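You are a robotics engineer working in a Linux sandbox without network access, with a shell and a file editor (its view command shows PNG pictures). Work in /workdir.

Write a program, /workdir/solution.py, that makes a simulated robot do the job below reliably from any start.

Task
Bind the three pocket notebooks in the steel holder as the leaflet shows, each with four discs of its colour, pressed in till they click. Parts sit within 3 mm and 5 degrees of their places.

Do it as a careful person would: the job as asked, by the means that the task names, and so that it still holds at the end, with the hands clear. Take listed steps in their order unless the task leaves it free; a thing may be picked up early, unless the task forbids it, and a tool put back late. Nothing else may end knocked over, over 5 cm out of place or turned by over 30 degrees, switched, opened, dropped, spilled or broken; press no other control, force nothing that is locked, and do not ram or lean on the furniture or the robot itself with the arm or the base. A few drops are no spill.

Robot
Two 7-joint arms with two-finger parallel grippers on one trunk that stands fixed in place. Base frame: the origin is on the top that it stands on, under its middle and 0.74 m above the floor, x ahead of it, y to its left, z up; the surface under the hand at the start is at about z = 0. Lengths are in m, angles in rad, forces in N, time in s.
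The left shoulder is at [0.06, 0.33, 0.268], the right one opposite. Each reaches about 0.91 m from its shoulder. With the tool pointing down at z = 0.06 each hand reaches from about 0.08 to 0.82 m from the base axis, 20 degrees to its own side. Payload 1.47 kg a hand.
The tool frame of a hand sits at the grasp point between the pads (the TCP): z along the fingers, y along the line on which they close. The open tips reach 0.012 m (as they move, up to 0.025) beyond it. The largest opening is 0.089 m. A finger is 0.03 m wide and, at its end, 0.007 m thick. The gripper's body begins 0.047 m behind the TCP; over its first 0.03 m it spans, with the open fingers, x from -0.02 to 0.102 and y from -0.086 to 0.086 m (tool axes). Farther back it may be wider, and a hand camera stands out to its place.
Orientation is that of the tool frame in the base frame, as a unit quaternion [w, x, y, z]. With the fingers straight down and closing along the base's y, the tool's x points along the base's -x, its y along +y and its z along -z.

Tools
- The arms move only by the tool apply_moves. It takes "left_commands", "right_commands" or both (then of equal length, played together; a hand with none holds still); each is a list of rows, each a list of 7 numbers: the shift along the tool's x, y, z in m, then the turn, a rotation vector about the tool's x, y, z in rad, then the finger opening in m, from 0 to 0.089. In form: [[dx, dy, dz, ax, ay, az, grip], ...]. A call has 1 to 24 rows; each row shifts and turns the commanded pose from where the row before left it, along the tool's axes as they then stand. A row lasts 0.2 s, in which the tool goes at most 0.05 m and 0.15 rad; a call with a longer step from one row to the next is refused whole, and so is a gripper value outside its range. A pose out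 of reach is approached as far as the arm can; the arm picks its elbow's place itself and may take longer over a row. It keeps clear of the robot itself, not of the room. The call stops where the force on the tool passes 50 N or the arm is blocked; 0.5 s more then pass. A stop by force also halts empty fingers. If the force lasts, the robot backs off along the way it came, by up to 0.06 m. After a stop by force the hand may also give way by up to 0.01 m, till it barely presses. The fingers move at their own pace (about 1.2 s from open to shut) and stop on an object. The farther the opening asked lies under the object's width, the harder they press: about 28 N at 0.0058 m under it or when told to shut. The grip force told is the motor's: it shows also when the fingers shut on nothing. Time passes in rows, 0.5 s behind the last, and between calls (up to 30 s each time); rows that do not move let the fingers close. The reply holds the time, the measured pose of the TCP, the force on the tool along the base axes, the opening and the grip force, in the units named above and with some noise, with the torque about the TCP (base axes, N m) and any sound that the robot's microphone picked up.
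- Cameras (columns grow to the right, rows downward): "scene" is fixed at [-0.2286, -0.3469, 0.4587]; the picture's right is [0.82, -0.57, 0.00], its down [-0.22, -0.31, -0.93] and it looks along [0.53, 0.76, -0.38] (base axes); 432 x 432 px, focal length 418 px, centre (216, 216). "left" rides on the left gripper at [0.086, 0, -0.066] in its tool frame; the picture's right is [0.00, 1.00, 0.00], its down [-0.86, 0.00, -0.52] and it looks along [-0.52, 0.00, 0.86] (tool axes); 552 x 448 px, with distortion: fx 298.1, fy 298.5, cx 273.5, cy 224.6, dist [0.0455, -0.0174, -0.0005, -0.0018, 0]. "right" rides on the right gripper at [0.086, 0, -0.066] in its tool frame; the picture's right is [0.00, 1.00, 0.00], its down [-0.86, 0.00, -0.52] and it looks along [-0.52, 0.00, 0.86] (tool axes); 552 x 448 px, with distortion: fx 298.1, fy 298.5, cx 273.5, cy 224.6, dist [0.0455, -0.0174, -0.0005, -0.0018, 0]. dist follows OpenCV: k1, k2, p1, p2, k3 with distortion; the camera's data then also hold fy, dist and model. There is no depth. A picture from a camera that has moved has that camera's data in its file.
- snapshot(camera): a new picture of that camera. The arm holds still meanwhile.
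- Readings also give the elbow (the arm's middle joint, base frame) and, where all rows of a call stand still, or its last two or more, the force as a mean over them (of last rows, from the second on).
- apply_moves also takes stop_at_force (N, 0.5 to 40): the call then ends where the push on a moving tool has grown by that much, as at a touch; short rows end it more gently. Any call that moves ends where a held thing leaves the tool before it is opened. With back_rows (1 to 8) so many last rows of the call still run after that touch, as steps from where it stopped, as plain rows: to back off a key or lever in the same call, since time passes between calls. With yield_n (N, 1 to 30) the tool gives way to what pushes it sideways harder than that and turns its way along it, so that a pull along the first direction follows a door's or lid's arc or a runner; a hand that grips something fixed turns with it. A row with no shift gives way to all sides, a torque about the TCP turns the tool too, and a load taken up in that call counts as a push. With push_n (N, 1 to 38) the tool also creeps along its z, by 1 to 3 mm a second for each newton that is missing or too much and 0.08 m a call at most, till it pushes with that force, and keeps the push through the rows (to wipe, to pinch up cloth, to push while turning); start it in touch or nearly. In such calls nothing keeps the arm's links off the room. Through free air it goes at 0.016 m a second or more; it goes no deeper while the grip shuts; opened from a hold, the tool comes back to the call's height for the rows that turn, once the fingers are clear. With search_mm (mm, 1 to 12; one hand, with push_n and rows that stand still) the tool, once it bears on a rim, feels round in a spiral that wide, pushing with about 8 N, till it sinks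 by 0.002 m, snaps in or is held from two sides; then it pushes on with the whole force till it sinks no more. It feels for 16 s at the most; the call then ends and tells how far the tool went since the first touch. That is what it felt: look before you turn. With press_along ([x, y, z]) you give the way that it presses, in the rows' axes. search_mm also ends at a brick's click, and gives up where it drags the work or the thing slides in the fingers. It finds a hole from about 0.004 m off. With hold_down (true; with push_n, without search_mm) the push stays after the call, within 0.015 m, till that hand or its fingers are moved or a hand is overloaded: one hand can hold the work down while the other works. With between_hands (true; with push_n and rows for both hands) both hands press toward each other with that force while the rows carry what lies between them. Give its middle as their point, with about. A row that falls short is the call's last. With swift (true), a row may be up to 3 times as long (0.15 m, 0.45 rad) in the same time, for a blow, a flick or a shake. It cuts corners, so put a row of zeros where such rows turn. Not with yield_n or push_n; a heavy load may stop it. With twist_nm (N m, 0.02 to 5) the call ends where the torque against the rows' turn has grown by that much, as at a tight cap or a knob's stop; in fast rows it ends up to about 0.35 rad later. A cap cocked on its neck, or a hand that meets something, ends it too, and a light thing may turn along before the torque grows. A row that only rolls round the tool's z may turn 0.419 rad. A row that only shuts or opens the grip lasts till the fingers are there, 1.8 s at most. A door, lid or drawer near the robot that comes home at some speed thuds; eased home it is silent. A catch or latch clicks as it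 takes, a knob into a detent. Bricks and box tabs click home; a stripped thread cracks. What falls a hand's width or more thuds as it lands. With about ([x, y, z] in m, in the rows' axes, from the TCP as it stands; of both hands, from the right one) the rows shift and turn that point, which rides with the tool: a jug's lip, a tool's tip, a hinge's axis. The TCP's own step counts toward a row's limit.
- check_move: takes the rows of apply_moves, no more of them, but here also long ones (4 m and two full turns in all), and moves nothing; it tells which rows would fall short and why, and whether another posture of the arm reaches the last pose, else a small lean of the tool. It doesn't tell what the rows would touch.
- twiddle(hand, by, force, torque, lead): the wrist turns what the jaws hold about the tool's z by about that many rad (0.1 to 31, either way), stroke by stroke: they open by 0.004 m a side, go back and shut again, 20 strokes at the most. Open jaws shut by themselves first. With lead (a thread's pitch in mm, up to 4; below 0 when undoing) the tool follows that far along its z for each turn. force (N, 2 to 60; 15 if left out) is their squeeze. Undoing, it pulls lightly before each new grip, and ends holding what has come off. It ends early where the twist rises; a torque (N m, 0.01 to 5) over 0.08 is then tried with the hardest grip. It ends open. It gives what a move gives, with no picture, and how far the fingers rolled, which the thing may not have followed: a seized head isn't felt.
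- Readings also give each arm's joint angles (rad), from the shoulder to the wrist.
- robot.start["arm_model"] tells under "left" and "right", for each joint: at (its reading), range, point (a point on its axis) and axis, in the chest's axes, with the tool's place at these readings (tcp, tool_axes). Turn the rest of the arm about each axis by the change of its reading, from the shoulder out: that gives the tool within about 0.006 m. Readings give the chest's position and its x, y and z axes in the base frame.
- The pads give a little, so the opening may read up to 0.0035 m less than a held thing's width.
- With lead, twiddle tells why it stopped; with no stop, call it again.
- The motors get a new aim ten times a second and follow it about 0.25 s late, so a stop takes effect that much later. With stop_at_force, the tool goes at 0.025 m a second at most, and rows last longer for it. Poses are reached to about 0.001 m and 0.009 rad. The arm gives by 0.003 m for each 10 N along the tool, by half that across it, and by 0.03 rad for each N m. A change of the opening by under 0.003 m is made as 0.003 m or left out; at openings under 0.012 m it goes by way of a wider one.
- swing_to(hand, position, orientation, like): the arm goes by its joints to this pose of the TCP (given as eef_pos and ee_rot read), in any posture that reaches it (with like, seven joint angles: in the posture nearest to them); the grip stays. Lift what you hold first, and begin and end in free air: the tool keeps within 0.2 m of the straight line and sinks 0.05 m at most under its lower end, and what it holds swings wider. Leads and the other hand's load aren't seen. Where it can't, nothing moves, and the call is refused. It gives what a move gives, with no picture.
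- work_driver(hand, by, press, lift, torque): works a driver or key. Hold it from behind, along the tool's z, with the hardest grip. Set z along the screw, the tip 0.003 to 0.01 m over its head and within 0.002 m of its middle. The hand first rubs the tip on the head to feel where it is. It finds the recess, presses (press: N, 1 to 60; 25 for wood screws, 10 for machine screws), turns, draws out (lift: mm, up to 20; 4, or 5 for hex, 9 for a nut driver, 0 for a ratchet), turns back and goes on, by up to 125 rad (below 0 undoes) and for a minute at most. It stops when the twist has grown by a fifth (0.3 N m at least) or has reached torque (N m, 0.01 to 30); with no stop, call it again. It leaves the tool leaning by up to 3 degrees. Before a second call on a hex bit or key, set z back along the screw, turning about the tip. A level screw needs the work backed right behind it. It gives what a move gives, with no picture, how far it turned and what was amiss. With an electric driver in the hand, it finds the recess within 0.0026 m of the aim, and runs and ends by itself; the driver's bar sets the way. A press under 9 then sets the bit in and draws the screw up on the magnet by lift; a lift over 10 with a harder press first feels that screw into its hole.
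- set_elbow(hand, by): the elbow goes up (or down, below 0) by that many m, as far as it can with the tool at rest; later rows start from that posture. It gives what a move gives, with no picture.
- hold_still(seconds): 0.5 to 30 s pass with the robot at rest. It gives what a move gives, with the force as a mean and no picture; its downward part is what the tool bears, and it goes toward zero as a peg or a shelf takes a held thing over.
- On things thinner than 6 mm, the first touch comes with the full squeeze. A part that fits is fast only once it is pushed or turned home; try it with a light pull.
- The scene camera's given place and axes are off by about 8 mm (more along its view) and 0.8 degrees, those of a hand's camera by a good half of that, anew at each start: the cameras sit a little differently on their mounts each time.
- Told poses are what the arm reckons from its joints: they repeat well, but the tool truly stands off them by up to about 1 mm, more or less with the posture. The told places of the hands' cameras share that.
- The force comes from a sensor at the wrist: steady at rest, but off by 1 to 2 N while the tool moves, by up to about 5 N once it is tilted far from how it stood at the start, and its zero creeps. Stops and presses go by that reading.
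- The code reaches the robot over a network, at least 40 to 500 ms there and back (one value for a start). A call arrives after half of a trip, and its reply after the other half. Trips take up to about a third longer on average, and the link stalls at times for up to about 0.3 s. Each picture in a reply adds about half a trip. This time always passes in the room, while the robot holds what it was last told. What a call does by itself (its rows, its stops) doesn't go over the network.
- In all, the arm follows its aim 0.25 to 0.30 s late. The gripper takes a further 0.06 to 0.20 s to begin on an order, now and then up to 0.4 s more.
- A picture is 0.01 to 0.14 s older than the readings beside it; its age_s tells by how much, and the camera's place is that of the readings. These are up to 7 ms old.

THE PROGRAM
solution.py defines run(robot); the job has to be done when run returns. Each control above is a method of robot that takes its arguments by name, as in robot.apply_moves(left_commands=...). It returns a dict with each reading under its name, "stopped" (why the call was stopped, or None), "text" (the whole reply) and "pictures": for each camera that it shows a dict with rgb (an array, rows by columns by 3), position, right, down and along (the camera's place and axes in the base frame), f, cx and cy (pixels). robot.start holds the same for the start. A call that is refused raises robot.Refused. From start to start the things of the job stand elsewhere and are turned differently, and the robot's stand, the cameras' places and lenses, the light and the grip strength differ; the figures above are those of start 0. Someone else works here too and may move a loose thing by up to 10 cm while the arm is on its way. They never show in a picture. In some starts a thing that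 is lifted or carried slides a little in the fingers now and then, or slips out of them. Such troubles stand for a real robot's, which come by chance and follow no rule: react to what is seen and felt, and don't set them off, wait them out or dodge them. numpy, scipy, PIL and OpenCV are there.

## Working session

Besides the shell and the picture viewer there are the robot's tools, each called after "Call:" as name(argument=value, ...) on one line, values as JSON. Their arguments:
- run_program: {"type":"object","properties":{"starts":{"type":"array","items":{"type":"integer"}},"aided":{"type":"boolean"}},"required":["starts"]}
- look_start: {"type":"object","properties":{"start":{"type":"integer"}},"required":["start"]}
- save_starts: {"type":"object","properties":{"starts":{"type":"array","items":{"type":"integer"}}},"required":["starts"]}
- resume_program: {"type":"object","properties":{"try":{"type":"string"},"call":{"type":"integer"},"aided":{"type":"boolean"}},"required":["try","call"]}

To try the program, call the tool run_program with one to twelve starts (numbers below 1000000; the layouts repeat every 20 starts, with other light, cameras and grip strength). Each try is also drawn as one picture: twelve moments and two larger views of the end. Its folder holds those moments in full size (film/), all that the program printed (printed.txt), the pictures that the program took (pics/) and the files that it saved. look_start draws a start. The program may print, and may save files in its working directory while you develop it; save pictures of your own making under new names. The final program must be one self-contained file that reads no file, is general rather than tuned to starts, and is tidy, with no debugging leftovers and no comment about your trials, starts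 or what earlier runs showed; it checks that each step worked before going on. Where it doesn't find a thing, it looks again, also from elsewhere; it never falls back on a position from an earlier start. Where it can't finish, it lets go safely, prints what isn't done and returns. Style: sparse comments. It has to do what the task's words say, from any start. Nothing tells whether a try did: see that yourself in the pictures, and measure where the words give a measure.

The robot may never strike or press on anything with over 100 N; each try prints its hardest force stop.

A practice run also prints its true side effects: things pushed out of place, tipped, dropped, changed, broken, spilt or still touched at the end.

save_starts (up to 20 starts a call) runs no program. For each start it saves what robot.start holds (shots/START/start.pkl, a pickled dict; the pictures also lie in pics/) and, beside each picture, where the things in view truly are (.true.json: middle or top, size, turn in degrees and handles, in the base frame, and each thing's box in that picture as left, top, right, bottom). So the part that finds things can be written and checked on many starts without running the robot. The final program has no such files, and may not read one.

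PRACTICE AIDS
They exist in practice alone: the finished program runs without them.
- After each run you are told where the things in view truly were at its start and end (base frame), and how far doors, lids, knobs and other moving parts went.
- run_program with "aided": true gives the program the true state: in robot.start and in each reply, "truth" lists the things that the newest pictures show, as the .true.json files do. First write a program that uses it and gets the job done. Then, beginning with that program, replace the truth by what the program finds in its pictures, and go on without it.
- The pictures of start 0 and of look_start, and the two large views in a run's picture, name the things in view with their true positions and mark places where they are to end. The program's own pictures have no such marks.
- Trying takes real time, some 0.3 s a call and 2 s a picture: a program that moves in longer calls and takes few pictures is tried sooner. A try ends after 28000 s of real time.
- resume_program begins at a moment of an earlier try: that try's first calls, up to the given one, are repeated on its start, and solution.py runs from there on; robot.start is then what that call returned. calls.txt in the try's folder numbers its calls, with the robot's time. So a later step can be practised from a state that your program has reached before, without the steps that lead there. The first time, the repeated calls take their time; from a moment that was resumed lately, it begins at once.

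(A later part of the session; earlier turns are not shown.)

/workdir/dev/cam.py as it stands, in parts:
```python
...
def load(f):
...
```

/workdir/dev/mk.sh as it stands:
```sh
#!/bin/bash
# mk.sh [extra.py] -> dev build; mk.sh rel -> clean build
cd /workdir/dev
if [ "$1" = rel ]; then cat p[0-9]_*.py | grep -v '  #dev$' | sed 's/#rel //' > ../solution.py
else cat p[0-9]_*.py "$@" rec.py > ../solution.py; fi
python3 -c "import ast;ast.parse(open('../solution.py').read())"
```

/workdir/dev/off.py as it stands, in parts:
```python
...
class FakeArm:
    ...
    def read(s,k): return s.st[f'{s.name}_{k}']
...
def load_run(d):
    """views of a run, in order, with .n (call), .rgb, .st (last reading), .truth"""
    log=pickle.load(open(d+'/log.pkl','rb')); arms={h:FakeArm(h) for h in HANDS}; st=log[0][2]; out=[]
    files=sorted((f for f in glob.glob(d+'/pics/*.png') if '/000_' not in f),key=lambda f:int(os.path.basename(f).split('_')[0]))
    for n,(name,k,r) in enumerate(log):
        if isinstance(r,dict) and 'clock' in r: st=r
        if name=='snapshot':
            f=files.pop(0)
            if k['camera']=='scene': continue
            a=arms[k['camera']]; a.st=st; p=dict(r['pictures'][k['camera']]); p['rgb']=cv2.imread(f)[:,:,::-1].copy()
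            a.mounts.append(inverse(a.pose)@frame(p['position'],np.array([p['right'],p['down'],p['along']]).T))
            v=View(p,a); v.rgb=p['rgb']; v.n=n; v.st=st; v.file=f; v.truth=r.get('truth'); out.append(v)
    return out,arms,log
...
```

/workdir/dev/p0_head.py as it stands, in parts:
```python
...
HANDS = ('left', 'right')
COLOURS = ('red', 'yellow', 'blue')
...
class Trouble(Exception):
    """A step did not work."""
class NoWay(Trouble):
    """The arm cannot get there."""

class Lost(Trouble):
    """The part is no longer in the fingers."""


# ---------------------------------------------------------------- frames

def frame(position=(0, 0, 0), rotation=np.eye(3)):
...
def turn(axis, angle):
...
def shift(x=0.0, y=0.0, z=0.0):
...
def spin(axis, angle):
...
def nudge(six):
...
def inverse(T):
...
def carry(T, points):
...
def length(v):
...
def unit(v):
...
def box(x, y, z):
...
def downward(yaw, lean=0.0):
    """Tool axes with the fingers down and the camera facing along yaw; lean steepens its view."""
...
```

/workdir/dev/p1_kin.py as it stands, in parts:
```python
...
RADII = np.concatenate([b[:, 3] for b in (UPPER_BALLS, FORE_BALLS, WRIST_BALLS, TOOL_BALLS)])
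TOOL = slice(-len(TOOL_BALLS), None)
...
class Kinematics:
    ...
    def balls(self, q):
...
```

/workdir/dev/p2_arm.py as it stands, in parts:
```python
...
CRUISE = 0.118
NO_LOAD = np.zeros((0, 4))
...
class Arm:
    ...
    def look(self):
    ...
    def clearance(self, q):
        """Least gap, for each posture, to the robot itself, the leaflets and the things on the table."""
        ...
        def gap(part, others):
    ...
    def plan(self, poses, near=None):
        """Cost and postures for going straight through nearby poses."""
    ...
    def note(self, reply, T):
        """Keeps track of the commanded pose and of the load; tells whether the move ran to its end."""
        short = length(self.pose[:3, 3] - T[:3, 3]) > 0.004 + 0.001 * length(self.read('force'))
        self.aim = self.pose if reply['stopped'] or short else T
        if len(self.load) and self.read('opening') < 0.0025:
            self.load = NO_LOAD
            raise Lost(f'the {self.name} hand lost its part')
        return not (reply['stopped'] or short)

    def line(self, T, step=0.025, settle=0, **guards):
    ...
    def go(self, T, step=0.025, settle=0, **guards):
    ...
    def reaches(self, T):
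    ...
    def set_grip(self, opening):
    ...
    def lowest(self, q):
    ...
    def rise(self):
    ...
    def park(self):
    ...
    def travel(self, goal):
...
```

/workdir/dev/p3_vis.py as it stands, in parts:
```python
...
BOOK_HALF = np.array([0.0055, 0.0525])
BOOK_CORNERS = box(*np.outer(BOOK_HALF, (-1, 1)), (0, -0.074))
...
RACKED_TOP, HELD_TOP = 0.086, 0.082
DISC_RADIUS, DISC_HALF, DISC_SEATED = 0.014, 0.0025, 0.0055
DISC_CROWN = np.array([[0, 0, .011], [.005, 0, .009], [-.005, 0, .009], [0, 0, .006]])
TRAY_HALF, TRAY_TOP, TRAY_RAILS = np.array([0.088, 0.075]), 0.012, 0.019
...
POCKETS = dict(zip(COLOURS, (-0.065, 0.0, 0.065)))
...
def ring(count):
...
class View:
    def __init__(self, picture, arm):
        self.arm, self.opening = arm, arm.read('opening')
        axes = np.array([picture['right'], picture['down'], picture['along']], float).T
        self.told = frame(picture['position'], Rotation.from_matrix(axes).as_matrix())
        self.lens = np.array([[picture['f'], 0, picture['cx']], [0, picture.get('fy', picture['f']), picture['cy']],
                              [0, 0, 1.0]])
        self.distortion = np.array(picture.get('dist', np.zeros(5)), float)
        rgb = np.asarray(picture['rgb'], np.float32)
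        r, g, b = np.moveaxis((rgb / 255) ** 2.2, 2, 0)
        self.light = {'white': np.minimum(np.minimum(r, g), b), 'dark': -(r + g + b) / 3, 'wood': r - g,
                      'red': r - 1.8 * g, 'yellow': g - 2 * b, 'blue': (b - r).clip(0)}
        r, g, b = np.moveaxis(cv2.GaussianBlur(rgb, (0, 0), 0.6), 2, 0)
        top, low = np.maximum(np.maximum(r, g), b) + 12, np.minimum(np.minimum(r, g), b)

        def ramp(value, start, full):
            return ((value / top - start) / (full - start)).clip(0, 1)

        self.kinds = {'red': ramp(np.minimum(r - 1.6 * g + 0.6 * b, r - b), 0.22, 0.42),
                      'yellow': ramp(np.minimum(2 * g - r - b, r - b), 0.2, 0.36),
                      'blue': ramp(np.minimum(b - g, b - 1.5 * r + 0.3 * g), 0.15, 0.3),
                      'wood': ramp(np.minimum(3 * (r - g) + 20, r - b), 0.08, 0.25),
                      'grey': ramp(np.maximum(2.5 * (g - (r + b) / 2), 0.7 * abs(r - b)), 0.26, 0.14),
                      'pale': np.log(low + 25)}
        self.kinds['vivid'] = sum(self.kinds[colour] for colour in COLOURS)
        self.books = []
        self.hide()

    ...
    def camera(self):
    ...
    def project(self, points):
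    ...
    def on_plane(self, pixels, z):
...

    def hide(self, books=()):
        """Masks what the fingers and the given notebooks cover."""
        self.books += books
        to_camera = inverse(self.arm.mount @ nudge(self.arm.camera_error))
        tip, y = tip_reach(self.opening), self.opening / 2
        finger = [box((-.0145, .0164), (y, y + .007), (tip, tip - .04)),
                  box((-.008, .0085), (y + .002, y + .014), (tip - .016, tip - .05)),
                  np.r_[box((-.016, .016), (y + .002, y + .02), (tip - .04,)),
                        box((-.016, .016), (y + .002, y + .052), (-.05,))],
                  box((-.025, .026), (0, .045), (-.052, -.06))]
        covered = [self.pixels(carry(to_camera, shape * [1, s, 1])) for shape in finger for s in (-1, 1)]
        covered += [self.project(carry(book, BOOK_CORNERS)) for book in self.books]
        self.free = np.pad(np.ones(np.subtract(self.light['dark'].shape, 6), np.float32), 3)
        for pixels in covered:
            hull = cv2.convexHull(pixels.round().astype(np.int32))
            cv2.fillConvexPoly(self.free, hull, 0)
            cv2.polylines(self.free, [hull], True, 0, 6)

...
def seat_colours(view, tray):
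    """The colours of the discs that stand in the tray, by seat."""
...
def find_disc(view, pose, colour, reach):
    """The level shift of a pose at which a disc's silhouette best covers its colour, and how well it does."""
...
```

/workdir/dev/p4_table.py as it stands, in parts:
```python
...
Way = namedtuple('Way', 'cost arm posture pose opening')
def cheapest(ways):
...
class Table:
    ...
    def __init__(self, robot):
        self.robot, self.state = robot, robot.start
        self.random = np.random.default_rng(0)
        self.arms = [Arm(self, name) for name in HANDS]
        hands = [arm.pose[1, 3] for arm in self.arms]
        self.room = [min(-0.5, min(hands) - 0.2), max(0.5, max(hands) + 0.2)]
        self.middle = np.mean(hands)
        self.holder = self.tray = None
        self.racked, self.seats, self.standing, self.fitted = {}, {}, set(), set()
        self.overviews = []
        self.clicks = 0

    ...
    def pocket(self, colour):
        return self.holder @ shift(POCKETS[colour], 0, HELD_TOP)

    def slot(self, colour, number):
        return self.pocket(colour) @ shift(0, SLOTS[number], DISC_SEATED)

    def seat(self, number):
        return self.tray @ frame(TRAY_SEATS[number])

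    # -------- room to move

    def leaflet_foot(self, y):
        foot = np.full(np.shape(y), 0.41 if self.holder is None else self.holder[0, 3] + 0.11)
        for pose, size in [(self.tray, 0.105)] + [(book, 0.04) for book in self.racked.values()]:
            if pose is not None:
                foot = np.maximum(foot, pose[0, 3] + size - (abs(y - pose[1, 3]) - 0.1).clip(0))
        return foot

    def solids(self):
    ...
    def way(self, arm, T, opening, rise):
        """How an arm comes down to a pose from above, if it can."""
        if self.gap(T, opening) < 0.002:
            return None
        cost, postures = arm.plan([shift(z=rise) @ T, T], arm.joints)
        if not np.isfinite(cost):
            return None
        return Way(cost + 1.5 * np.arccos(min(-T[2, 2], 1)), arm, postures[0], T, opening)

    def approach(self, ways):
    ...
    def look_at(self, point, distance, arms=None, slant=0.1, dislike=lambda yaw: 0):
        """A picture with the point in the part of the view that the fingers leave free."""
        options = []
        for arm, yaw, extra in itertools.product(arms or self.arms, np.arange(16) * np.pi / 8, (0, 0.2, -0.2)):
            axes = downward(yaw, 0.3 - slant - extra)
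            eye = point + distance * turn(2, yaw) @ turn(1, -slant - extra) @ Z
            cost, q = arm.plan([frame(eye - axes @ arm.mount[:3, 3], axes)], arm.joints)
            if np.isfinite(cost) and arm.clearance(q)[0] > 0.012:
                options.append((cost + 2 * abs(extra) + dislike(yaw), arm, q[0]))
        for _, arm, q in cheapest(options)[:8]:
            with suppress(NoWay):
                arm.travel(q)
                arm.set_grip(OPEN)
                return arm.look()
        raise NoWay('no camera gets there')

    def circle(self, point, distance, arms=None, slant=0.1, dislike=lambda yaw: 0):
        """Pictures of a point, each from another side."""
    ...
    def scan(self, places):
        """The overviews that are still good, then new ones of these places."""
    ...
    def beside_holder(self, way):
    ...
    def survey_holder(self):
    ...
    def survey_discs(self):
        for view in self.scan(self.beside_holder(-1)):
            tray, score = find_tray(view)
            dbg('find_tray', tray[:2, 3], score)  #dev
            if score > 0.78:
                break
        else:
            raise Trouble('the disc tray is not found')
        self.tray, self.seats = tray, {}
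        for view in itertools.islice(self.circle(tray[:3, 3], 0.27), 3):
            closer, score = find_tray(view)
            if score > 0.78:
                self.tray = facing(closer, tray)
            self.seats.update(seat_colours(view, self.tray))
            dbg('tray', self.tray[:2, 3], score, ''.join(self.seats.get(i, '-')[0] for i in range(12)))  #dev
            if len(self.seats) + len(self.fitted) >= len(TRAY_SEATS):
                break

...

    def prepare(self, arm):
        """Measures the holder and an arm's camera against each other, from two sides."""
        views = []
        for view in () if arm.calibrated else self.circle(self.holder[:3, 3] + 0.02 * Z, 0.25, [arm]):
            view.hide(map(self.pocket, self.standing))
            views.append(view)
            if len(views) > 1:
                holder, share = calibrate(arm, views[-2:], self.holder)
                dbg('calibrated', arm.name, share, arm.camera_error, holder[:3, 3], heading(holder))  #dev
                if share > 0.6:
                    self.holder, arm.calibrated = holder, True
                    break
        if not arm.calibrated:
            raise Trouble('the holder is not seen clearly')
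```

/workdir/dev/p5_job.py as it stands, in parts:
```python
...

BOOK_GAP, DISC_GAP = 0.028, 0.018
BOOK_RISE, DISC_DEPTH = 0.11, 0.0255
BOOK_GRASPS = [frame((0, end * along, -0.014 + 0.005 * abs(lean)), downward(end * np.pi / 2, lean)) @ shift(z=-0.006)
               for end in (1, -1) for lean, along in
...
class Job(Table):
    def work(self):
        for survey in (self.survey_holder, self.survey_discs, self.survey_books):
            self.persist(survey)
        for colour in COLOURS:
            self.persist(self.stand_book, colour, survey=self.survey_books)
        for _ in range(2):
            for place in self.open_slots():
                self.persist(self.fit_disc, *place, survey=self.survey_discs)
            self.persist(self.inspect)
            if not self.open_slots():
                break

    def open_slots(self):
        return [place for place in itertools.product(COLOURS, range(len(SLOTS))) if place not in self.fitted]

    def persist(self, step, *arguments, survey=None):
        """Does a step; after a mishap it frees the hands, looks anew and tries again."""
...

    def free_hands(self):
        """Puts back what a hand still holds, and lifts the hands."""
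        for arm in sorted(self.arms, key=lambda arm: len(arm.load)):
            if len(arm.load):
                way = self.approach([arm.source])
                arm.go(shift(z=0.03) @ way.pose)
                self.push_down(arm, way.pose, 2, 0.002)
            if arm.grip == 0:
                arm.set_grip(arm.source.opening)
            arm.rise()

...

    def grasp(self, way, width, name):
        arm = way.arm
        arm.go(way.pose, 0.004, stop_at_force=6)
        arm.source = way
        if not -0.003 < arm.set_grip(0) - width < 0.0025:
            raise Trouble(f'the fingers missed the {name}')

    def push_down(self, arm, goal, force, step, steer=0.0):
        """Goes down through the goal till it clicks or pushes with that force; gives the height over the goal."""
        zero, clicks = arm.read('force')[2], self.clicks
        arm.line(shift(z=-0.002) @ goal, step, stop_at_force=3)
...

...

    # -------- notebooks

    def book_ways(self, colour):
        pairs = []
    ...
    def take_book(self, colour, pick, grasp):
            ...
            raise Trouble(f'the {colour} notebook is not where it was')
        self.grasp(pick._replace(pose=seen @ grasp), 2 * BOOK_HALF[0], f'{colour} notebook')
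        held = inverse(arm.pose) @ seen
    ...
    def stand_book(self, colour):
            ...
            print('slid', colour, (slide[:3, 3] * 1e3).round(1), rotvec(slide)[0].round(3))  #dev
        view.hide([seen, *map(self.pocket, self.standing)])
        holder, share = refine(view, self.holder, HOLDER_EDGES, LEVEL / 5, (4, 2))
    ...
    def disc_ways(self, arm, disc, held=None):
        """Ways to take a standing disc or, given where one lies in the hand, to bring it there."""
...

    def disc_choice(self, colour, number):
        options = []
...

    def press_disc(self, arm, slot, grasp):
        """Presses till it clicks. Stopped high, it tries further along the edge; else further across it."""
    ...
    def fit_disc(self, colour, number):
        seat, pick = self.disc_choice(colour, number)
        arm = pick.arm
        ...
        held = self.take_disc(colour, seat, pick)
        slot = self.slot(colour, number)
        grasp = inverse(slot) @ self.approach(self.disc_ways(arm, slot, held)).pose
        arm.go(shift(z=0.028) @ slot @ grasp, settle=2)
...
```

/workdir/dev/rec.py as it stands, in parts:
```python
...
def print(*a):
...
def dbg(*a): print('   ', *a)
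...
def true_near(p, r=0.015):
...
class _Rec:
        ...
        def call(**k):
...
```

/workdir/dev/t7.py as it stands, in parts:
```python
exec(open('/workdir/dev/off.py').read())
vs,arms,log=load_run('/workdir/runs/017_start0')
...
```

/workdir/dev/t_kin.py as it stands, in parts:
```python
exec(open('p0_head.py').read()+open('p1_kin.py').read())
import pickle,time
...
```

View /workdir/tmp/m.png

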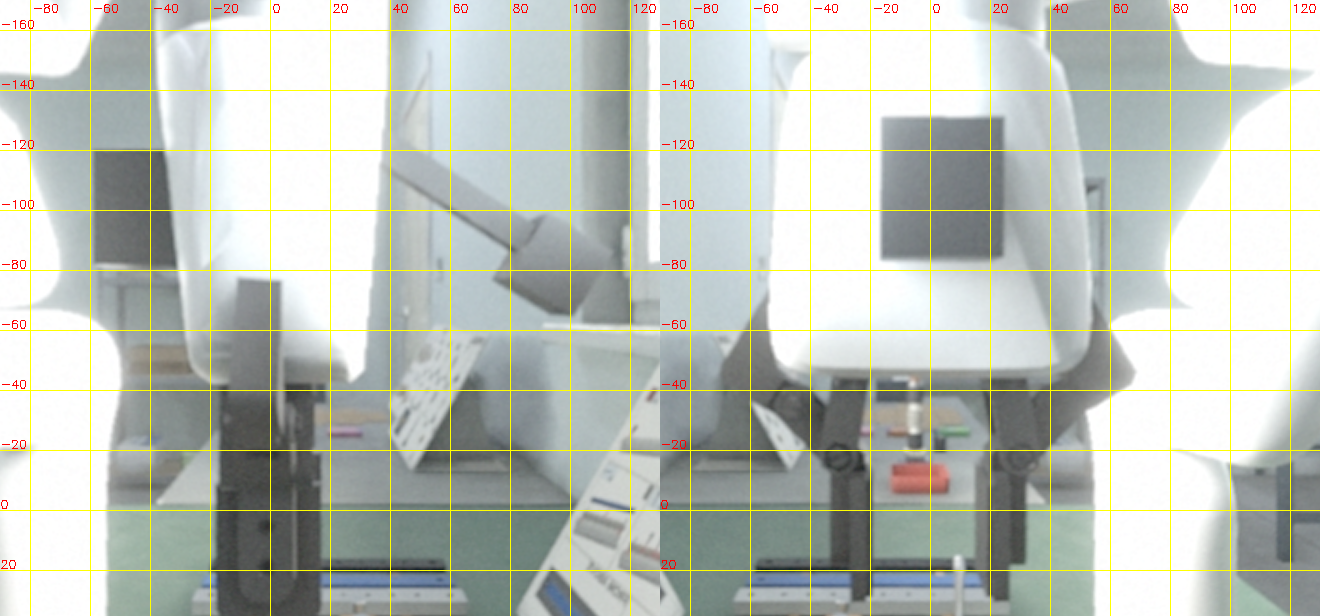

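```bash
cd /workdir/dev; python3 - <<'EOF'
def sub(f, a, b, n=1):
    s=open(f).read(); assert s.count(a)==n,(f,a,s.count(a)); open(f,'w').write(s.replace(a,b))
sub('p3_vis.py','''    def hide(self, books=()):
        """Masks what the fingers and the given notebooks cover."""
        self.books += books
''','''    def hide(self, things=()):
        """Masks what the fingers cover, and the things whose corners are given."""
        self.hidden += things
''')
sub('p3_vis.py',"covered += [self.project(carry(book, BOOK_CORNERS)) for book in self.books]","covered += map(self.project, self.hidden)")
sub('p3_vis.py',"self.books = []","self.hidden = []")
sub('p3_vis.py',"DISC_CROWN = ","DISC_CORNERS = box(*np.outer([DISC_RADIUS, DISC_HALF, DISC_RADIUS], (-1, 1)))\nDISC_CROWN = ")
s=open('p3_vis.py').read()
s+='''def patches(view, colour, size):
    """For each patch of a colour about that wide: its place near the table, and the planes of sight that touch it."""
    fine = cv2.resize(view.kinds[colour] * view.free, None, fx=3, fy=3, interpolation=cv2.INTER_LINEAR)
    eye = view.camera[:3, 3]
    for contour in cv2.findContours(np.uint8(fine > 0.5), cv2.RETR_EXTERNAL, cv2.CHAIN_APPROX_SIMPLE)[0]:
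        hull = view.on_plane((cv2.convexHull(contour) - 1) / 3, 0.015)
        middle, radius = cv2.minEnclosingCircle(np.float32(hull[:, :2]))
        if len(hull) > 5 and 0.7 < 2 * radius / size < 1.35:
            planes = unit(np.cross(hull - eye, np.roll(hull, 1, axis=0) - eye))
            planes *= np.sign(planes @ (eye - hull.mean(0)))[:, None]
            walk = np.cumsum(length(hull - np.roll(hull, 1, axis=0)))
            planes = planes[np.searchsorted(walk, walk[-1] * np.arange(40) / 40)]
            yield np.array([*middle, 0.015]), np.c_[planes, planes @ eye]


def fit_patches(planes, place, reach, slack):
    """The pose, z along its upward normal, at which a flat part touches the planes, and the share that it touches.

    reach tells how far the part extends along directions given in its own axes."""
    def errors(x):
        pose = nudge(x)
        return (planes[:, :3] @ pose[:3, 3] - planes[:, 3] + reach(planes[:, :3] @ pose[:3, :3]) + x[6]) / slack

    turns = np.r_[np.outer(np.arange(-2, 2) * np.pi / 4, Z), 1.1 * ring(6)]
    x = min((least_squares(lambda x: np.r_[2 * errors(x), x[3:5], x[6] / slack], np.r_[place, start, 0], loss='cauchy',
                           x_scale=[1, 1, 1, 50, 50, 50, 1], max_nfev=60) for start in turns), key=lambda f: f.cost).x
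    pose = nudge(x)
    return pose if pose[2, 2] > 0 else pose @ spin(0, np.pi), (abs(errors(x)) < 1).mean() * (abs(x[6]) < 2 * slack)


def disc_reach(directions):
    return (DISC_RADIUS - DISC_HALF) * length(directions[:, :2]) + DISC_HALF


'''
open('p3_vis.py','w').write(s)
sub('p4_table.py',"view.hide(map(self.pocket, self.standing))","view.hide(self.placed())")
sub('p4_table.py',"    # -------- room to move\n",'''    def placed(self):
        """The corners of each part that is in the holder."""
        return ([carry(self.pocket(colour), BOOK_CORNERS) for colour in self.standing] +
                [carry(self.slot(*place), DISC_CORNERS) for place in self.fitted])

    # -------- room to move
''')
sub('p5_job.py',"view.hide([seen, *map(self.pocket, self.standing)])","view.hide([carry(seen, BOOK_CORNERS), *self.placed()])")
EOF
cat >> off.py <<'EOF'
import re
def load_cal(d):
    vs,arms,log=load_run(d); fing=list(HANDS); holder=None
    for l in open(d+'/trace.txt'):
        b=re.findall(r'\[(.*?)\]',l)
        if l.startswith('    fingers') and fing: arms[fing.pop(0)].camera_error=np.array(b[0].split(),float)
        if l.startswith('    calibrated'):
            arms[l.split()[1]].camera_error=np.array(b[0].split(),float); holder=frame(np.array(b[1].split(),float),turn(2,float(l.split()[-1])))
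    for v in vs: v.hide()
    return vs,arms,log,holder
EOF
cat > t8.py <<'EOF'
exec(open('/workdir/dev/off.py').read())
for s in (10,11,13):
    vs,arms,log,holder=load_cal(f'/workdir/runs/015_start{s}')
    truth=[t for v in vs[-4:] for t in v.truth if 'centre' in t]
    for v in vs[-4:]: v.hide([carry(holder@shift(x,0,HELD_TOP),BOOK_CORNERS) for x in POCKETS.values()])
    a,b=vs[-4:-2]; print(s,a.arm.name,b.arm.name,'base',length((a.camera-b.camera)[:3,3]))
    for c in COLOURS:
        pb=list(patches(b,c,.028))
        for p,pl in patches(a,c,.028):
            m=[x for x in pb if length(x[0]-p)<.02]
            if not m: print('  ',c,p,'single'); continue
            t0=time.time(); T,sh=fit_patches(np.r_[pl,m[0][1]],p,disc_reach,.0006)
            t=min(truth,key=lambda t:length(t['centre']-T[:3,3]))
            print('  ',c,((T[:3,3]-t['centre'])*1e3).round(1),'z',t['centre'][2],'tilt %.0f'%np.degrees(np.arccos(T[2,2])),t['name'][:5],90-t['tilt'],'%.2f'%sh,'%.1fs'%(time.time()-t0))
EOF
python3 t8.py
```

```text
10 left right base 0.07581666982432021
   red [0.652  0.2794 0.015 ] single
   red [ 0.7 -1.8  0.7] z 0.022 tilt 12 bindi 0 0.82 0.1s
   red [ 0.1 -1.1 -0.7] z 0.022 tilt 18 bindi 0 0.75 0.1s
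   red [2.4 0.1 8.5] z 0.026 tilt 88 bindi 79 0.79 0.1s
   red [ 2.9  2.3 10.4] z 0.026 tilt 88 bindi 75 0.71 0.1s
   red [ 46.7 -74.8  -8.9] z 0.026 tilt 41 bindi 75 0.68 0.1s
   yellow [0.3118 0.2669 0.015 ] single
   yellow [-0.3  0.9 -3.8] z 0.003 tilt 42 bindi 0 0.65 0.2s
   yellow [ 1.2 -1.2  0.4] z 0.026 tilt 71 bindi 85 0.68 0.1s
   yellow [ 5.2 -1.8  2.9] z 0.003 tilt 80 bindi 0 0.69 0.1s
   blue [0.3779 0.3    0.015 ] single
   blue [ 1. -1.  0.] z 0.003 tilt 4 bindi 0 1.00 0.1s
   blue [0.4 0.3 6.9] z 0.026 tilt 81 bindi 81 0.78 0.1s
   blue [ 1.7 -1.2 -2.4] z 0.003 tilt 46 bindi 0 0.76 0.1s
11 left right base 0.07102967634541493
   red [0.7976 0.3087 0.015 ] single
   red [0.7832 0.2931 0.015 ] single
   red [0.2978 0.3628 0.015 ] single
   red [0.4 0.7 2.1] z 0.026 tilt 88 bindi 87 0.94 0.2s
   red [-0.8  2.  -3.6] z 0.003 tilt 2 bindi 0 1.00 0.1s
   red [  59.2 -130.2    0.6] z 0.018 tilt 43 bindi 8 0.00 0.1s
   yellow [0.3011 0.2349 0.015 ] single
   yellow [0.4 1.3 0.4] z 0.012 tilt 55 bindi 17 0.00 0.1s
   blue [0.3703 0.3723 0.015 ] single
   blue [-0.1  1.3  3.3] z 0.026 tilt 80 bindi 77 0.00 0.1s
   blue [0.8 1.4 4. ] z 0.026 tilt 89 bindi 80 0.00 0.2s
   blue [-0.3  0.3 -2.6] z 0.018 tilt 15 bindi 8 0.95 0.1s
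13 left right base 0.07619199325195301
   red [ 0.6 -0.8  0.9] z 0.022 tilt 84 bindi 14 0.79 0.1s
   red [ 0.4 -0.6 -0.4] z 0.007 tilt 12 bindi -15 0.95 0.1s
   red [ 1.6 -0.1 -0.7] z 0.022 tilt 13 bindi 0 0.90 0.1s
   red [ 1.9 -0.7 -0.9] z 0.026 tilt 86 bindi 84 0.85 0.1s
   red [  67.9 -139.    -4.8] z 0.026 tilt 46 bindi 84 0.81 0.1s
   yellow [0.5827 0.5308 0.015 ] single
   yellow [0.3718 0.3094 0.015 ] single
   yellow [ 1.7 -1.1  1.4] z 0.026 tilt 80 bindi 75 0.84 0.1s
   blue [0.6014 0.5101 0.015 ] single
   blue [0.6378 0.3248 0.015 ] single
   blue [ 1.3  0.7 -3.6] z 0.022 tilt 17 bindi 0 0.82 0.1s
   blue [ -0.7  -2.6 -22.5] z 0.022 tilt 69 bindi 0 0.50 0.1s
```

```bash
cd /workdir/dev; cat > ed.py <<'EOF'
def sub(f, a, b, n=1):
    s=open(f).read(); assert s.count(a)==n,(f,a,s.count(a)); open(f,'w').write(s.replace(a,b))
def cut(f, a, b, new):
    s=open(f).read(); i=s.index(a); j=s.index(b,i); open(f,'w').write(s[:i]+new+s[j:])
EOF
python3 - <<'EOF'
from ed import *
sub('p2_arm.py',"            self.load = NO_LOAD\n            raise Lost","            self.load, self.job.lost_at = NO_LOAD, self.pose[:2, 3]\n            raise Trouble")
sub('p0_head.py','''class Lost(Trouble):
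    """The part is no longer in the fingers."""


''','')
sub('p4_table.py',"        self.overviews = []\n","        self.overviews, self.vacant, self.lost_at = [], [], None\n")
sub('p4_table.py','''        if self.gap(T, opening) < 0.002:
            return None
''','''        gap = self.gap(T, opening)
        if gap < 0.002:
            return None
''')
sub('p4_table.py',"Way(cost + 1.5 * np.arccos(min(-T[2, 2], 1)), arm","Way(cost + 1.5 * np.arccos(min(-T[2, 2], 1)) + 400 * max(0.005 - gap, 0), arm")
sub('p4_table.py',"arm.clearance(q)[0] > 0.012:","arm.clearance(q)[0] > 0.012 and arm.lowest(q)[0] > CRUISE:")
sub('p4_table.py',"            self.seats.update(seat_colours(view, self.tray))\n",'''            self.seats.update((i, colour) for i, colour in seat_colours(view, self.tray).items()
                              if all(length((self.seat(i) - seat)[:2, 3]) > 0.01 for seat in self.vacant))
''')
sub('p4_table.py',"    def prepare(self, arm):",'''    def find_stray(self, colour, size, reach, slack):
        """Searches the table for a fallen part; gives its pose, z along its upward normal."""
        near = self.tray[:2, 3] if self.lost_at is None else self.lost_at
        tried = []
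        self.overviews.clear()
        for overview in self.scan([near, self.holder[:2, 3], *self.beside_holder(-1)]):
            overview.hide(self.placed())
            for _, place in cheapest((length(place[:2] - near), place) for place, _ in patches(overview, colour, size)):
                if place[0] > self.leaflet_foot(place[1]) + 0.05 or any(length(place - p) < 0.02 for p in tried):
                    continue
                tried.append(place)
                outlines = []
                with suppress(NoWay):
                    for view in self.circle(place, 0.22 + size, slant=0.35):
                        view.hide(self.placed())
                        outlines += [planes for _, planes in cheapest(
                            (length(p - place), planes) for p, planes in patches(view, colour, size)
                            if length(p - place) < size)[:1]]
                        if len(outlines) >= 3:
                            pose, share = fit_patches(np.concatenate(outlines), place, reach, slack)
                            print('stray', colour, pose[:3, 3], 'tilt %.0f share %.2f' % (np.degrees(np.arccos(pose[2, 2])), share), true_near(pose[:3, 3]))  #dev
                            if share > 0.75:
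                                return pose
        raise Trouble(f'a {colour} part is not found')

    def prepare(self, arm):''')
sub('p5_job.py',"BOOK_GAP, DISC_GAP = 0.028, 0.018\nBOOK_RISE, DISC_DEPTH = 0.11, 0.0255\n","BOOK_GAP, DISC_GAP, RIM_GAP = 0.028, 0.018, 0.038\nBOOK_RISE, DISC_DEPTH, RIM_DEPTH, RIM_ASIDE = 0.11, 0.0255, 0.0205, 0.013\n")
cut('p5_job.py',"        for _ in range(2):\n            for place","    def open_slots",'''        for _ in range(2):
            for place in self.open_slots():
                with suppress(Trouble):
                    self.persist(self.fit_disc, *place, survey=self.survey_discs)
                self.free_hands()
            self.persist(self.inspect)
            if not self.open_slots():
                break

''')
cut('p5_job.py',"    def grasp(self","    def push_down",'''    def grasp(self, way, width, step=0.004):
        arm = way.arm
        arm.line(way.pose, step, stop_at_force=4)
        if length((arm.pose - way.pose)[:3, 3]) > 0.008:
            raise Trouble('something is in the way of the fingers')
        arm.source = way
        if not -0.003 < arm.set_grip(0) - width < 0.0025:
            raise Trouble('the fingers missed the part')

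''')
sub('p5_job.py',"2 * BOOK_HALF[0], f'{colour} notebook')","2 * BOOK_HALF[0])")
sub('p5_job.py',"    # -------- notebooks\n",'''    # -------- from hand to hand

    def meetings(self, giver, offsets):
        """Poses and postures in which the two hands stand at one of these offsets, the best first."""
        arms, options = (giver, giver.other), []
        for axes in Rotation.random(6000, self.random).as_matrix():
            T = frame(self.random.uniform((0.22, -0.15, 0.24), (0.38, 0.15, 0.36)), axes)
            poses = T, T @ offsets[self.random.integers(len(offsets))]
            if all(P[2, 2] < 0 and P[1, 2] * np.sign(arm.kin.shoulder[1]) < -0.2 for arm, P in zip(arms, poses)):
                costs, paths = zip(*(arm.plan([P @ shift(z=-0.12), P]) for arm, P in zip(arms, poses)))
                if np.isfinite(sum(costs)):
                    a, b = (arm.kin.balls(path[1])[0] for arm, path in zip(arms, paths))
                    gaps = length(a[:, None] - b) - RADII[:, None] - RADII
                    gaps[TOOL, TOOL] = np.inf
                    if gaps.min() > 0.02:
                        options.append((sum(costs), poses, paths))
        return cheapest(options)

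    def hand_over(self, giver, held, grasps, opening, width):
        """Passes a part to the other hand, which takes it in one of these grasps; gives its pose in that hand."""
        taker = giver.other
        taker.set_grip(opening)
        for _, (here, there), paths in self.meetings(giver, [held @ grasp for grasp in grasps])[:5]:
            dbg('meeting', _, here[:3, 3], here[:3, 2], there[:3, 2])  #dev
            try:
                giver.travel(paths[0][1])
                giver.stays = True
                taker.travel(paths[1][0])
                if taker.reaches(there):
                    break
            except NoWay:
                pass
            finally:
                giver.stays = False
        else:
            raise NoWay('the hands cannot meet')
        try:
            taker.go(there @ shift(z=-0.045), 0.015, settle=1)
            taker.look()  #dev
            self.grasp(Way(0, taker, None, there, opening), width, 0.003)
        except Trouble:
            taker.set_grip(opening)
            taker.line(there @ shift(z=-0.12))
            raise
        held = inverse(taker.pose) @ giver.pose @ held
        taker.load = np.c_[carry(inverse(taker.pose) @ giver.pose, giver.load[:, :3]), giver.load[:, 3]]
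        giver.set_grip(giver.source.opening)
        giver.go(here @ shift(z=-0.12), 0.015)
        return held

    def lay_ways(self, arm, height, opening):
        """Ways for a hand to come down to that height over a bare part of the table."""
        spots = [spot for spot in carry(self.holder, box(np.arange(-.14, .13, .03), np.arange(-.3, .05, .03), [0.02]))
                 if all(length((abs(carry(into, spot)) - half).clip(0)) > 0.03 for into, half in self.solids()[1:])]
        return [self.way(arm, frame((x, y, height), downward(yaw)), opening, CRUISE)
                for x, y, _ in spots for yaw in np.arange(4) * np.pi / 2]

    # -------- notebooks
''')
cut('p5_job.py',"    def disc_choice","    def press_disc",'''    def rim_ways(self, arms, disc, aside):
        """Ways to just above a lying disc, with its middle that far aside of the fingers' middle."""
        return cheapest(self.way(arm, disc @ spin(0, -np.pi / 2) @ frame(rotation=downward(yaw)) @
                                 shift(aside, 0, -RIM_DEPTH - 0.005), RIM_GAP, CRUISE - disc[2, 3])
                        for arm in arms for yaw in np.arange(36) * np.pi / 18)

    def disc_choices(self, discs, slot):
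        """Each way to one of these standing discs for an arm that also reaches the slot, the best first."""
        options = []
        for arm in self.arms:
            places = self.disc_ways(arm, slot, DISC_DEPTH * Z)
            for disc in discs if places else ():
                for pick in self.disc_ways(arm, disc):
                    ahead = min(way.cost + 0.1 * length(way.posture - pick.posture) for way in places)
                    options.append((pick.cost + ahead + 0.3 * (not arm.calibrated), disc, pick))
        return cheapest(options)

    def hover(self, pick, disc, colour):
        """Goes over a disc and looks; gives where it is, or None."""
        self.prepare(pick.arm)
        pick.arm.set_grip(pick.opening)
        self.approach([pick])
        pick.arm.go(shift(z=0.042) @ pick.pose, settle=2)
        seen, score = find_disc(pick.arm.look(), disc, colour, 0.008)
        dbg('seat', (inverse(disc) @ seen)[:3, 3], score, seen[:3, 3], true_near(seen[:3, 3]))  #dev
        return seen if score > 0.55 else None

    def lift_disc(self, pick, disc, width, step):
        """Gives the disc's middle in the tool's frame."""
        arm = pick.arm
        arm.go(pick.pose @ shift(z=-0.02))
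        self.grasp(pick, width, step)
        self.seats = {i: colour for i, colour in self.seats.items() if length((self.seat(i) - disc)[:3, 3]) > 0.015}
        held = carry(inverse(arm.pose), disc[:3, 3]) * [1, 0, 1]
        arm.load = np.array([[*held, DISC_RADIUS]])
        arm.go(shift(z=0.012) @ arm.aim, 0.004)
        return held

    def take_disc(self, colour, slot):
        choices = self.disc_choices([self.seat(i) for i, c in self.seats.items() if c == colour], slot)
        if not choices:
            return self.fetch_disc(colour, slot)
        _, disc, pick = choices[0]
        dbg('DISC', colour, pick.arm.name, pick.cost, np.arcsin(pick.pose[2, 0]))  #dev
        seen = self.hover(pick, disc, colour)
        if seen is None:
            self.vacant.append(disc)
            raise Trouble(f'the {colour} disc is not where it was')
        pick = pick._replace(pose=seen @ inverse(disc) @ pick.pose)
        return pick.arm, self.lift_disc(pick, seen, 2 * DISC_HALF, 0.004)

    def fetch_disc(self, colour, slot):
        """Picks up a fallen disc. One that lies is taken by its rim and passed to the other hand."""
        for arm in self.arms:
            self.prepare(arm)
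        flat = self.find_stray(colour, 2 * DISC_RADIUS, disc_reach, 0.0007)
        disc = flat @ spin(2, np.arctan2(flat[2, 0], -flat[2, 1])) @ spin(0, np.pi / 2)
        givers = [arm for arm in self.arms if self.disc_ways(arm.other, slot, DISC_DEPTH * Z)]
        by_faces = [pick for _, _, pick in self.disc_choices([disc], slot)]
        by_rim = self.rim_ways(givers, disc, RIM_ASIDE)
        ways = by_faces or by_rim or cheapest(way for aside in (0, 0.01, -0.01)
                                              for way in self.rim_ways(self.arms, disc, aside))
        print('ways', len(by_faces), len(by_rim), len(ways), [(w.arm.name, round(w.cost, 2)) for w in ways[:1]], '#%d' % self.robot.n)  #dev
        if not ways:
            raise NoWay(f'no hand gets at the fallen {colour} disc')
        pick, arm = ways[0], ways[0].arm
        seen = self.hover(pick, disc, colour)
        if seen is not None:
            pick, disc = pick._replace(pose=seen @ inverse(disc) @ pick.pose), seen
        if by_faces:
            return arm, self.lift_disc(pick, disc, 2 * DISC_HALF, 0.002)
        self.lift_disc(pick._replace(pose=pick.pose @ shift(z=0.0075)), disc, 2 * DISC_RADIUS, 0.0012)
        if by_rim:
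            held = frame((-RIM_ASIDE, 0, RIM_DEPTH), np.c_[-Y, Z, -X])
            grasps = [frame(rotation=downward(yaw)) @ shift(z=-DISC_DEPTH - 0.001) for yaw in (0, np.pi)]
            return arm.other, self.hand_over(arm, held, grasps, DISC_GAP, 2 * DISC_HALF)[:3, 3] * [1, 0, 1]
        self.put_down(self.lay_ways(arm, RIM_DEPTH + 0.0075, RIM_GAP))
        self.lost_at = arm.pose[:2, 3]
        raise Trouble(f'the fallen {colour} disc had to be moved into the open')

''')
cut('p5_job.py',"        seat, pick = self.disc_choice","        slot = self.slot(colour, number)\n        grasp","        arm, held = self.take_disc(colour, self.slot(colour, number))\n")
cut('p5_job.py',"    def free_hands","    def grasp",'''    def put_down(self, ways):
        way = self.approach(ways)
        way.arm.go(shift(z=0.03) @ way.pose)
        self.push_down(way.arm, way.pose, 2, 0.002)
        way.arm.set_grip(way.opening)

    def free_hands(self):
        """Puts back what a hand still holds, and lifts the hands."""
        for arm in sorted(self.arms, key=lambda arm: len(arm.load)):
            if len(arm.load) and arm.source.posture is not None:
                self.put_down([arm.source])
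            elif len(arm.load):
                self.put_down(self.lay_ways(arm, arm.load[:, 2:].sum(1).max(), arm.source.opening))
            elif arm.grip == 0:
                arm.set_grip(arm.source.opening)
            arm.rise()

    def leave(self):
        with suppress(Trouble, self.robot.Refused):
            self.free_hands()
        for arm in self.arms:
            with suppress(Trouble, self.robot.Refused):
                if len(arm.load):
                    arm.line(shift(z=-arm.lowest(arm.joints)[0]) @ arm.aim, 0.004, stop_at_force=3)
                    arm.set_grip(arm.source.opening)
                arm.rise()
                if not arm.stays:
                    arm.park()

''')
EOF
cat > x_fetch.py <<'EOF'


def run(robot):
    job = Job(robot)
    job.standing = set(COLOURS)
    try:
        job.survey_holder(); job.survey_discs()
        for place in job.open_slots():
            print('--', place, '#%d' % robot.n)
            for k in range(2):
                try:
                    job.fit_disc(*place); break
                except Trouble as t:
                    print('trouble', t); job.free_hands()
                    if 'not found' in str(t) or 'no hand' in str(t): break
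    except Trouble as t: print('T', t)
EOF
./mk.sh x_fetch.py; grep -n hold_still ../runs/015_start1[013]/calls.txt; tail -1 ../runs/015_start10/calls.txt
```

```text
../runs/015_start10/calls.txt:207:207 277.6 s hold_still
../runs/015_start11/calls.txt:208:208 292.7 s hold_still
../runs/015_start13/calls.txt:225:225 298.3 s hold_still
221 298.9 s swing_to
```

Call:
resume_program(try="015_start10", call=221, aided=true)

```text
start 10: the program ran to its end; ended at 858 s after 388 calls; force stops 0; side effects: none; picture: runs/018_start10/film.png
truly, at the start (base frame, m): pocket notebook middle [0.365, 0.471, 0.049], turned -65.0 degrees; pocket notebook middle [0.424, 0.498, 0.049], turned -65.0 degrees; pocket notebook middle [0.306, 0.443, 0.049], turned -65.0 degrees; binding disc middle [0.25, 0.069, 0.026], turned -64.0 degrees; binding disc middle [0.3, -0.034, 0.026], turned -64.0 degrees; binding disc middle [0.339, 0.027, 0.026], turned -64.0 degrees; binding disc middle [0.379, 0.089, 0.026], turned -64.0 degrees; binding disc middle [0.283, 0.0, 0.026], turned -64.0 degrees; binding disc middle [0.306, 0.096, 0.026], turned -64.0 degrees; binding disc middle [0.356, -0.007, 0.026], turned -64.0 degrees; binding disc middle [0.362, 0.123, 0.026], turned -64.0 degrees; binding disc middle [0.267, 0.035, 0.026], turned -64.0 degrees; binding disc middle [0.323, 0.062, 0.026], turned -64.0 degrees; binding disc middle [0.395, 0.054, 0.026], turned -64.0 degrees; binding disc middle [0.412, 0.02, 0.026], turned -64.0 degrees; thumb nut middle [0.407, -0.11, 0.017], turned 90.0 degrees
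truly, at the end (base frame, m): pocket notebook middle [0.272, 0.275, 0.045], turned -90.0 degrees; pocket notebook middle [0.337, 0.274, 0.045], turned -90.0 degrees; pocket notebook middle [0.402, 0.274, 0.045], turned -90.0 degrees; binding disc middle [0.252, 0.066, 0.026], turned -64.0 degrees; binding disc middle [0.301, -0.038, 0.026], turned -64.0 degrees; binding disc middle [0.348, 0.007, 0.022], turned 15.0 degrees; binding disc middle [0.375, 0.099, 0.022], turned 26.0 degrees; binding disc middle [0.337, 0.313, 0.088], turned 90.0 degrees; binding disc middle [0.311, 0.271, 0.011], turned 38.0 degrees; binding disc middle [0.337, 0.236, 0.088], turned -90.0 degrees; binding disc middle [0.337, 0.262, 0.088], turned 90.0 degrees; binding disc middle [0.377, 0.304, 0.011], turned 66.0 degrees; binding disc middle [0.229, 0.159, 0.003], turned -91.0 degrees; binding disc middle [0.402, 0.236, 0.088], turned -90.0 degrees; binding disc middle [0.423, -0.026, 0.003], turned -26.0 degrees; disc rack middle [0.331, 0.042, 0.01], turned -64.0 degrees
-- ('red', 0) #14
trouble the red disc is not where it was
trouble the red disc is not where it was
-- ('red', 1) #29
trouble the red disc is not where it was
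trouble the red disc is not where it was
-- ('red', 2) #39
trouble the red disc is not where it was
trouble the red disc is not where it was
-- ('red', 3) #49
trouble the red disc is not where it was
trouble the red disc is not where it was
-- ('yellow', 0) #59
-- ('yellow', 1) #82
stray yellow [0.3391 0.145  0.0057] tilt 17 share 0.75 [('bind', [0.34, 0.145, 0.003], -36.0, 90)]
stray yellow [0.339  0.1453 0.0063] tilt 15 share 0.74 [('bind', [0.34, 0.145, 0.003], -36.0, 90)]
stray yellow [0.0611 0.174  0.003 ] tilt 4 share 0.97 [('bind', [0.061, 0.174, 0.003], -118.0, 90)]
ways 0 29 29 [('left', np.float64(2.73))] #122
-- ('yellow', 2) #176
stray yellow [0.3393 0.1445 0.0036] tilt 6 share 0.67 [('bind', [0.34, 0.145, 0.003], -36.0, 90)]
stray yellow [0.3386 0.1451 0.0056] tilt 12 share 0.68 [('bind', [0.34, 0.145, 0.003], -36.0, 90)]
trouble a yellow part is not found
-- ('yellow', 3) #244
stray yellow [0.3395 0.1445 0.004 ] tilt 2 share 0.80 [('bind', [0.34, 0.145, 0.003], -36.0, 90)]
ways 0 4 4 [('right', np.float64(1.18))] #255
-- ('blue', 0) #291
-- ('blue', 1) #316
stray blue [ 0.4234 -0.0261  0.0038] tilt 6 share 0.81 [('bind', [0.423, -0.026, 0.003], -26.0, 90)]
ways 0 0 0 [] #325
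trouble no hand gets at the fallen blue disc
-- ('blue', 2) #325
stray blue [ 0.4233 -0.0261  0.0036] tilt 4 share 0.83 [('bind', [0.423, -0.026, 0.003], -26.0, 90)]
ways 0 0 0 [] #333
trouble no hand gets at the fallen blue disc
-- ('blue', 3) #333
stray blue [0.4122 0.1447 0.0032] tilt 3 share 0.88 [('bind', [0.412, 0.145, 0.003], -43.0, 90)]
ways 0 0 14 [('right', np.float64(0.75))] #345
trouble the fallen blue disc had to be moved into the open
stray blue [0.2278 0.1532 0.0038] tilt 4 share 0.94 [('bind', [0.228, 0.154, 0.003], -91.0, 90)]
ways 0 58 58 [('right', np.float64(0.26))] #377
trouble the right hand lost its part
```

```bash
cd /workdir; d=runs/018_start10; grep "^    seat" $d/trace.txt | cut -c1-130 | sed -n '1,4p;9,20p'; grep -B9 "lost its" $d/trace.txt | cut -c1-170; grep -A14 "meeting" $d/trace.txt | cut -c1-170 | tail -15; grep -n "snapshot" $d/trace.txt | wc -l; ls $d/pics/*.png | head -14 | awk -F/ '{print $4}' | tr '\n' ' '
```

```text
    seat [0.0051 0.0032 0.    ] 0.2659527 [0.3834 0.0906 0.026 ] [('bind', [0.375, 0.099, 0.022], 26.0, 90)]
    seat [0.0049 0.0035 0.    ] 0.26028126 [0.3831 0.0907 0.026 ] [('bind', [0.375, 0.099, 0.022], 26.0, 90)]
    seat [0.005  0.0033 0.    ] 0.2605802 [0.3833 0.0907 0.026 ] [('bind', [0.375, 0.099, 0.022], 26.0, 90)]
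    seat [0.005  0.0033 0.    ] 0.26135692 [0.3832 0.0906 0.026 ] [('bind', [0.375, 0.099, 0.022], 26.0, 90)]
    seat [-0.0011  0.0008  0.    ] 0.7179616 [ 0.356  -0.0097  0.026 ] [('bind', [0.355, -0.01, 0.026], -64.0, 5)]
    seat [ 0.0001 -0.      0.0001] 0.687167 [0.061  0.1739 0.003 ] [('bind', [0.061, 0.174, 0.003], -118.0, 90)]
    seat [ 0.0006 -0.      0.0008] 0.40821445 [0.3385 0.1449 0.004 ] [('bind', [0.34, 0.145, 0.003], -36.0, 90)]
    seat [0.0003 0.0007 0.    ] 0.8162494 [0.3967 0.0519 0.026 ] [('bind', [0.396, 0.052, 0.026], -62.0, 9)]
    seat [ 0.0008 -0.      0.0002] 0.9959853 [0.4117 0.144  0.0032] [('bind', [0.412, 0.145, 0.003], -43.0, 90)]
    seat [-0.0006  0.0001 -0.0009] 0.99993646 [0.2289 0.1536 0.0038] [('bind', [0.228, 0.154, 0.003], -91.0, 90)]
  #379 swing r t845 0  [0.2414, 0.1476, 0.1426] F [-0.6, 0.3, -0.1] op 0.0375 0.1 q [1.19, 0.24, -0.01, 2.0, 0.09, 0.92, 1.56] dq 0.04 
  #380 check_move every row is in reach
  #381 apply r t847 5  [0.2414, 0.1479, 0.0703] F [0.2, 0.3, -0.1] op 0.0375 0.1  
  #382 snapshot right
    seat [-0.0006  0.0001 -0.0009] 0.99993646 [0.2289 0.1536 0.0038] [('bind', [0.228, 0.154, 0.003], -91.0, 90)]
  #383 apply r t848 2  [0.2434, 0.148, 0.0409] F [0.1, 0.5, 0.3] op 0.0375 0.0  
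  #384 apply r t852 17 {'stop_at_force': 4} [0.243, 0.1489, 0.0254] F [-0.4, -0.2, 0.8] op 0.0375 0.0  {'stopped': 'stopped in row 17 (right hand): touch'}
  #385 apply r t853 2  [0.2422, 0.1487, 0.0272] F [0.2, 0.3, 3.3] op 0.0267 22.0  
  #386 apply r t854 4  [0.2419, 0.1474, 0.0327] F [0.1, 0.4, -0.2] op 0.0 17.2  {'stopped': 'stopped in row 3 (right hand): the held thing left the tool'}
trouble the right hand lost its part
    meeting 0.1962619721799524 [ 0.2402 -0.0471  0.2705] [-0.4473  0.6697 -0.5928] [-0.4131 -0.7426 -0.5271]
  #266 apply r t676 5  [0.333, 0.155, 0.1539] F [-0.4, 0.2, -0.2] op 0.028 21.4  
  #267 swing r t680 0  [0.2406, -0.0469, 0.2713] F [-0.1, 0.6, 0.4] op 0.028 22.4 q [0.26, -0.49, 0.13, 2.58, 0.98, 1.44, 1.87] dq 0.02 
  #268 swing l t682 0  [0.3547, 0.4016, 0.3104] F [0.2, 0.1, -0.4] op 0.0175 0.0 q [-0.41, -0.53, -0.16, 2.34, 0.41, 1.49, 0.2] dq 0.00 
  #269 swing l t684 0  [0.2971, 0.0846, 0.3425] F [0.2, 0.0, -0.1] op 0.0175 0.1 q [0.51, -0.44, -0.28, 2.38, 0.86, 1.54, 0.38] dq 0.02 
  #270 check_move every row is in reach
  #271 apply l t686 7  [0.2657, 0.0293, 0.3026] F [0.1, 0.1, 0.1] op 0.0175 0.1  
  #272 snapshot left
  #273 apply l t690 16 {'stop_at_force': 4} [0.2476, -0.0036, 0.2797] F [1.2, 1.0, 0.6] op 0.0175 0.0  
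  #274 apply l t691 2  [0.247, -0.0034, 0.279] F [-0.1, 2.6, -0.1] op 0.0053 20.3  
  #275 apply r t693 2  [0.2406, -0.0468, 0.2709] F [0.0, 0.4, 0.0] op 0.0375 0.1  
  #276 apply r t695 8  [0.2938, -0.1274, 0.3416] F [0.1, 0.1, 0.5] op 0.0375 0.1  
  #277 swing r t698 0  [0.3228, -0.4738, 0.3281] F [-0.2, 0.3, 0.1] op 0.0375 0.0 q [-0.48, -0.61, -0.01, 2.3, -0.0, 1.46, 0.0] dq 0.02 
  #278 swing l t700 0  [0.3363, 0.3126, 0.159] F [-0.1, 0.4, -0.1] op 0.0053 20.7 q [0.06, -0.61, 0.0, 2.79, -0.0, 0.96, 0.07] dq 0.00 
  #279 check_move every row is in reach
92
257_left.png 258_right.png 261_right.png 263_right.png 268_left.png 271_left.png 273_left.png 275_left.png 280_left.png 286_left.png 291_left.png 296_left.png 301_left.png 307_left.png 
```

```bash
cd /workdir/dev; cat > pic.py <<'EOF'
# pic.py run call... -> file names of the snapshots taken at (or last before) those calls
import sys,pickle,glob,os
d='/workdir/runs/'+sys.argv[1]; log=pickle.load(open(d+'/log.pkl','rb'))
files=sorted((f for f in glob.glob(d+'/pics/*.png') if '/000_' not in f),key=lambda f:int(os.path.basename(f).split('_')[0]))
ns=[n for n,l in enumerate(log) if l[0]=='snapshot']; files=files[-len(ns):]
print(' '.join(files[max(i for i,n in enumerate(ns) if n<=int(c))] for c in sys.argv[2:]))
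EOF
sed -i "s/^    for n,(name,k,r) in enumerate(log):/    files=files[-sum(l[0]=='snapshot' for l in log):]\n&/" off.py
m=$(grep -A9 meeting ../runs/018_start10/trace.txt | grep snapshot | sed 's/ *#\([0-9]*\).*/\1/' | tail -1); python3 mont.py ../tmp/m.png 3 0.9 $(python3 pic.py 018_start10 28 38 254 $m 377 386)
```

```text
(no output)
```

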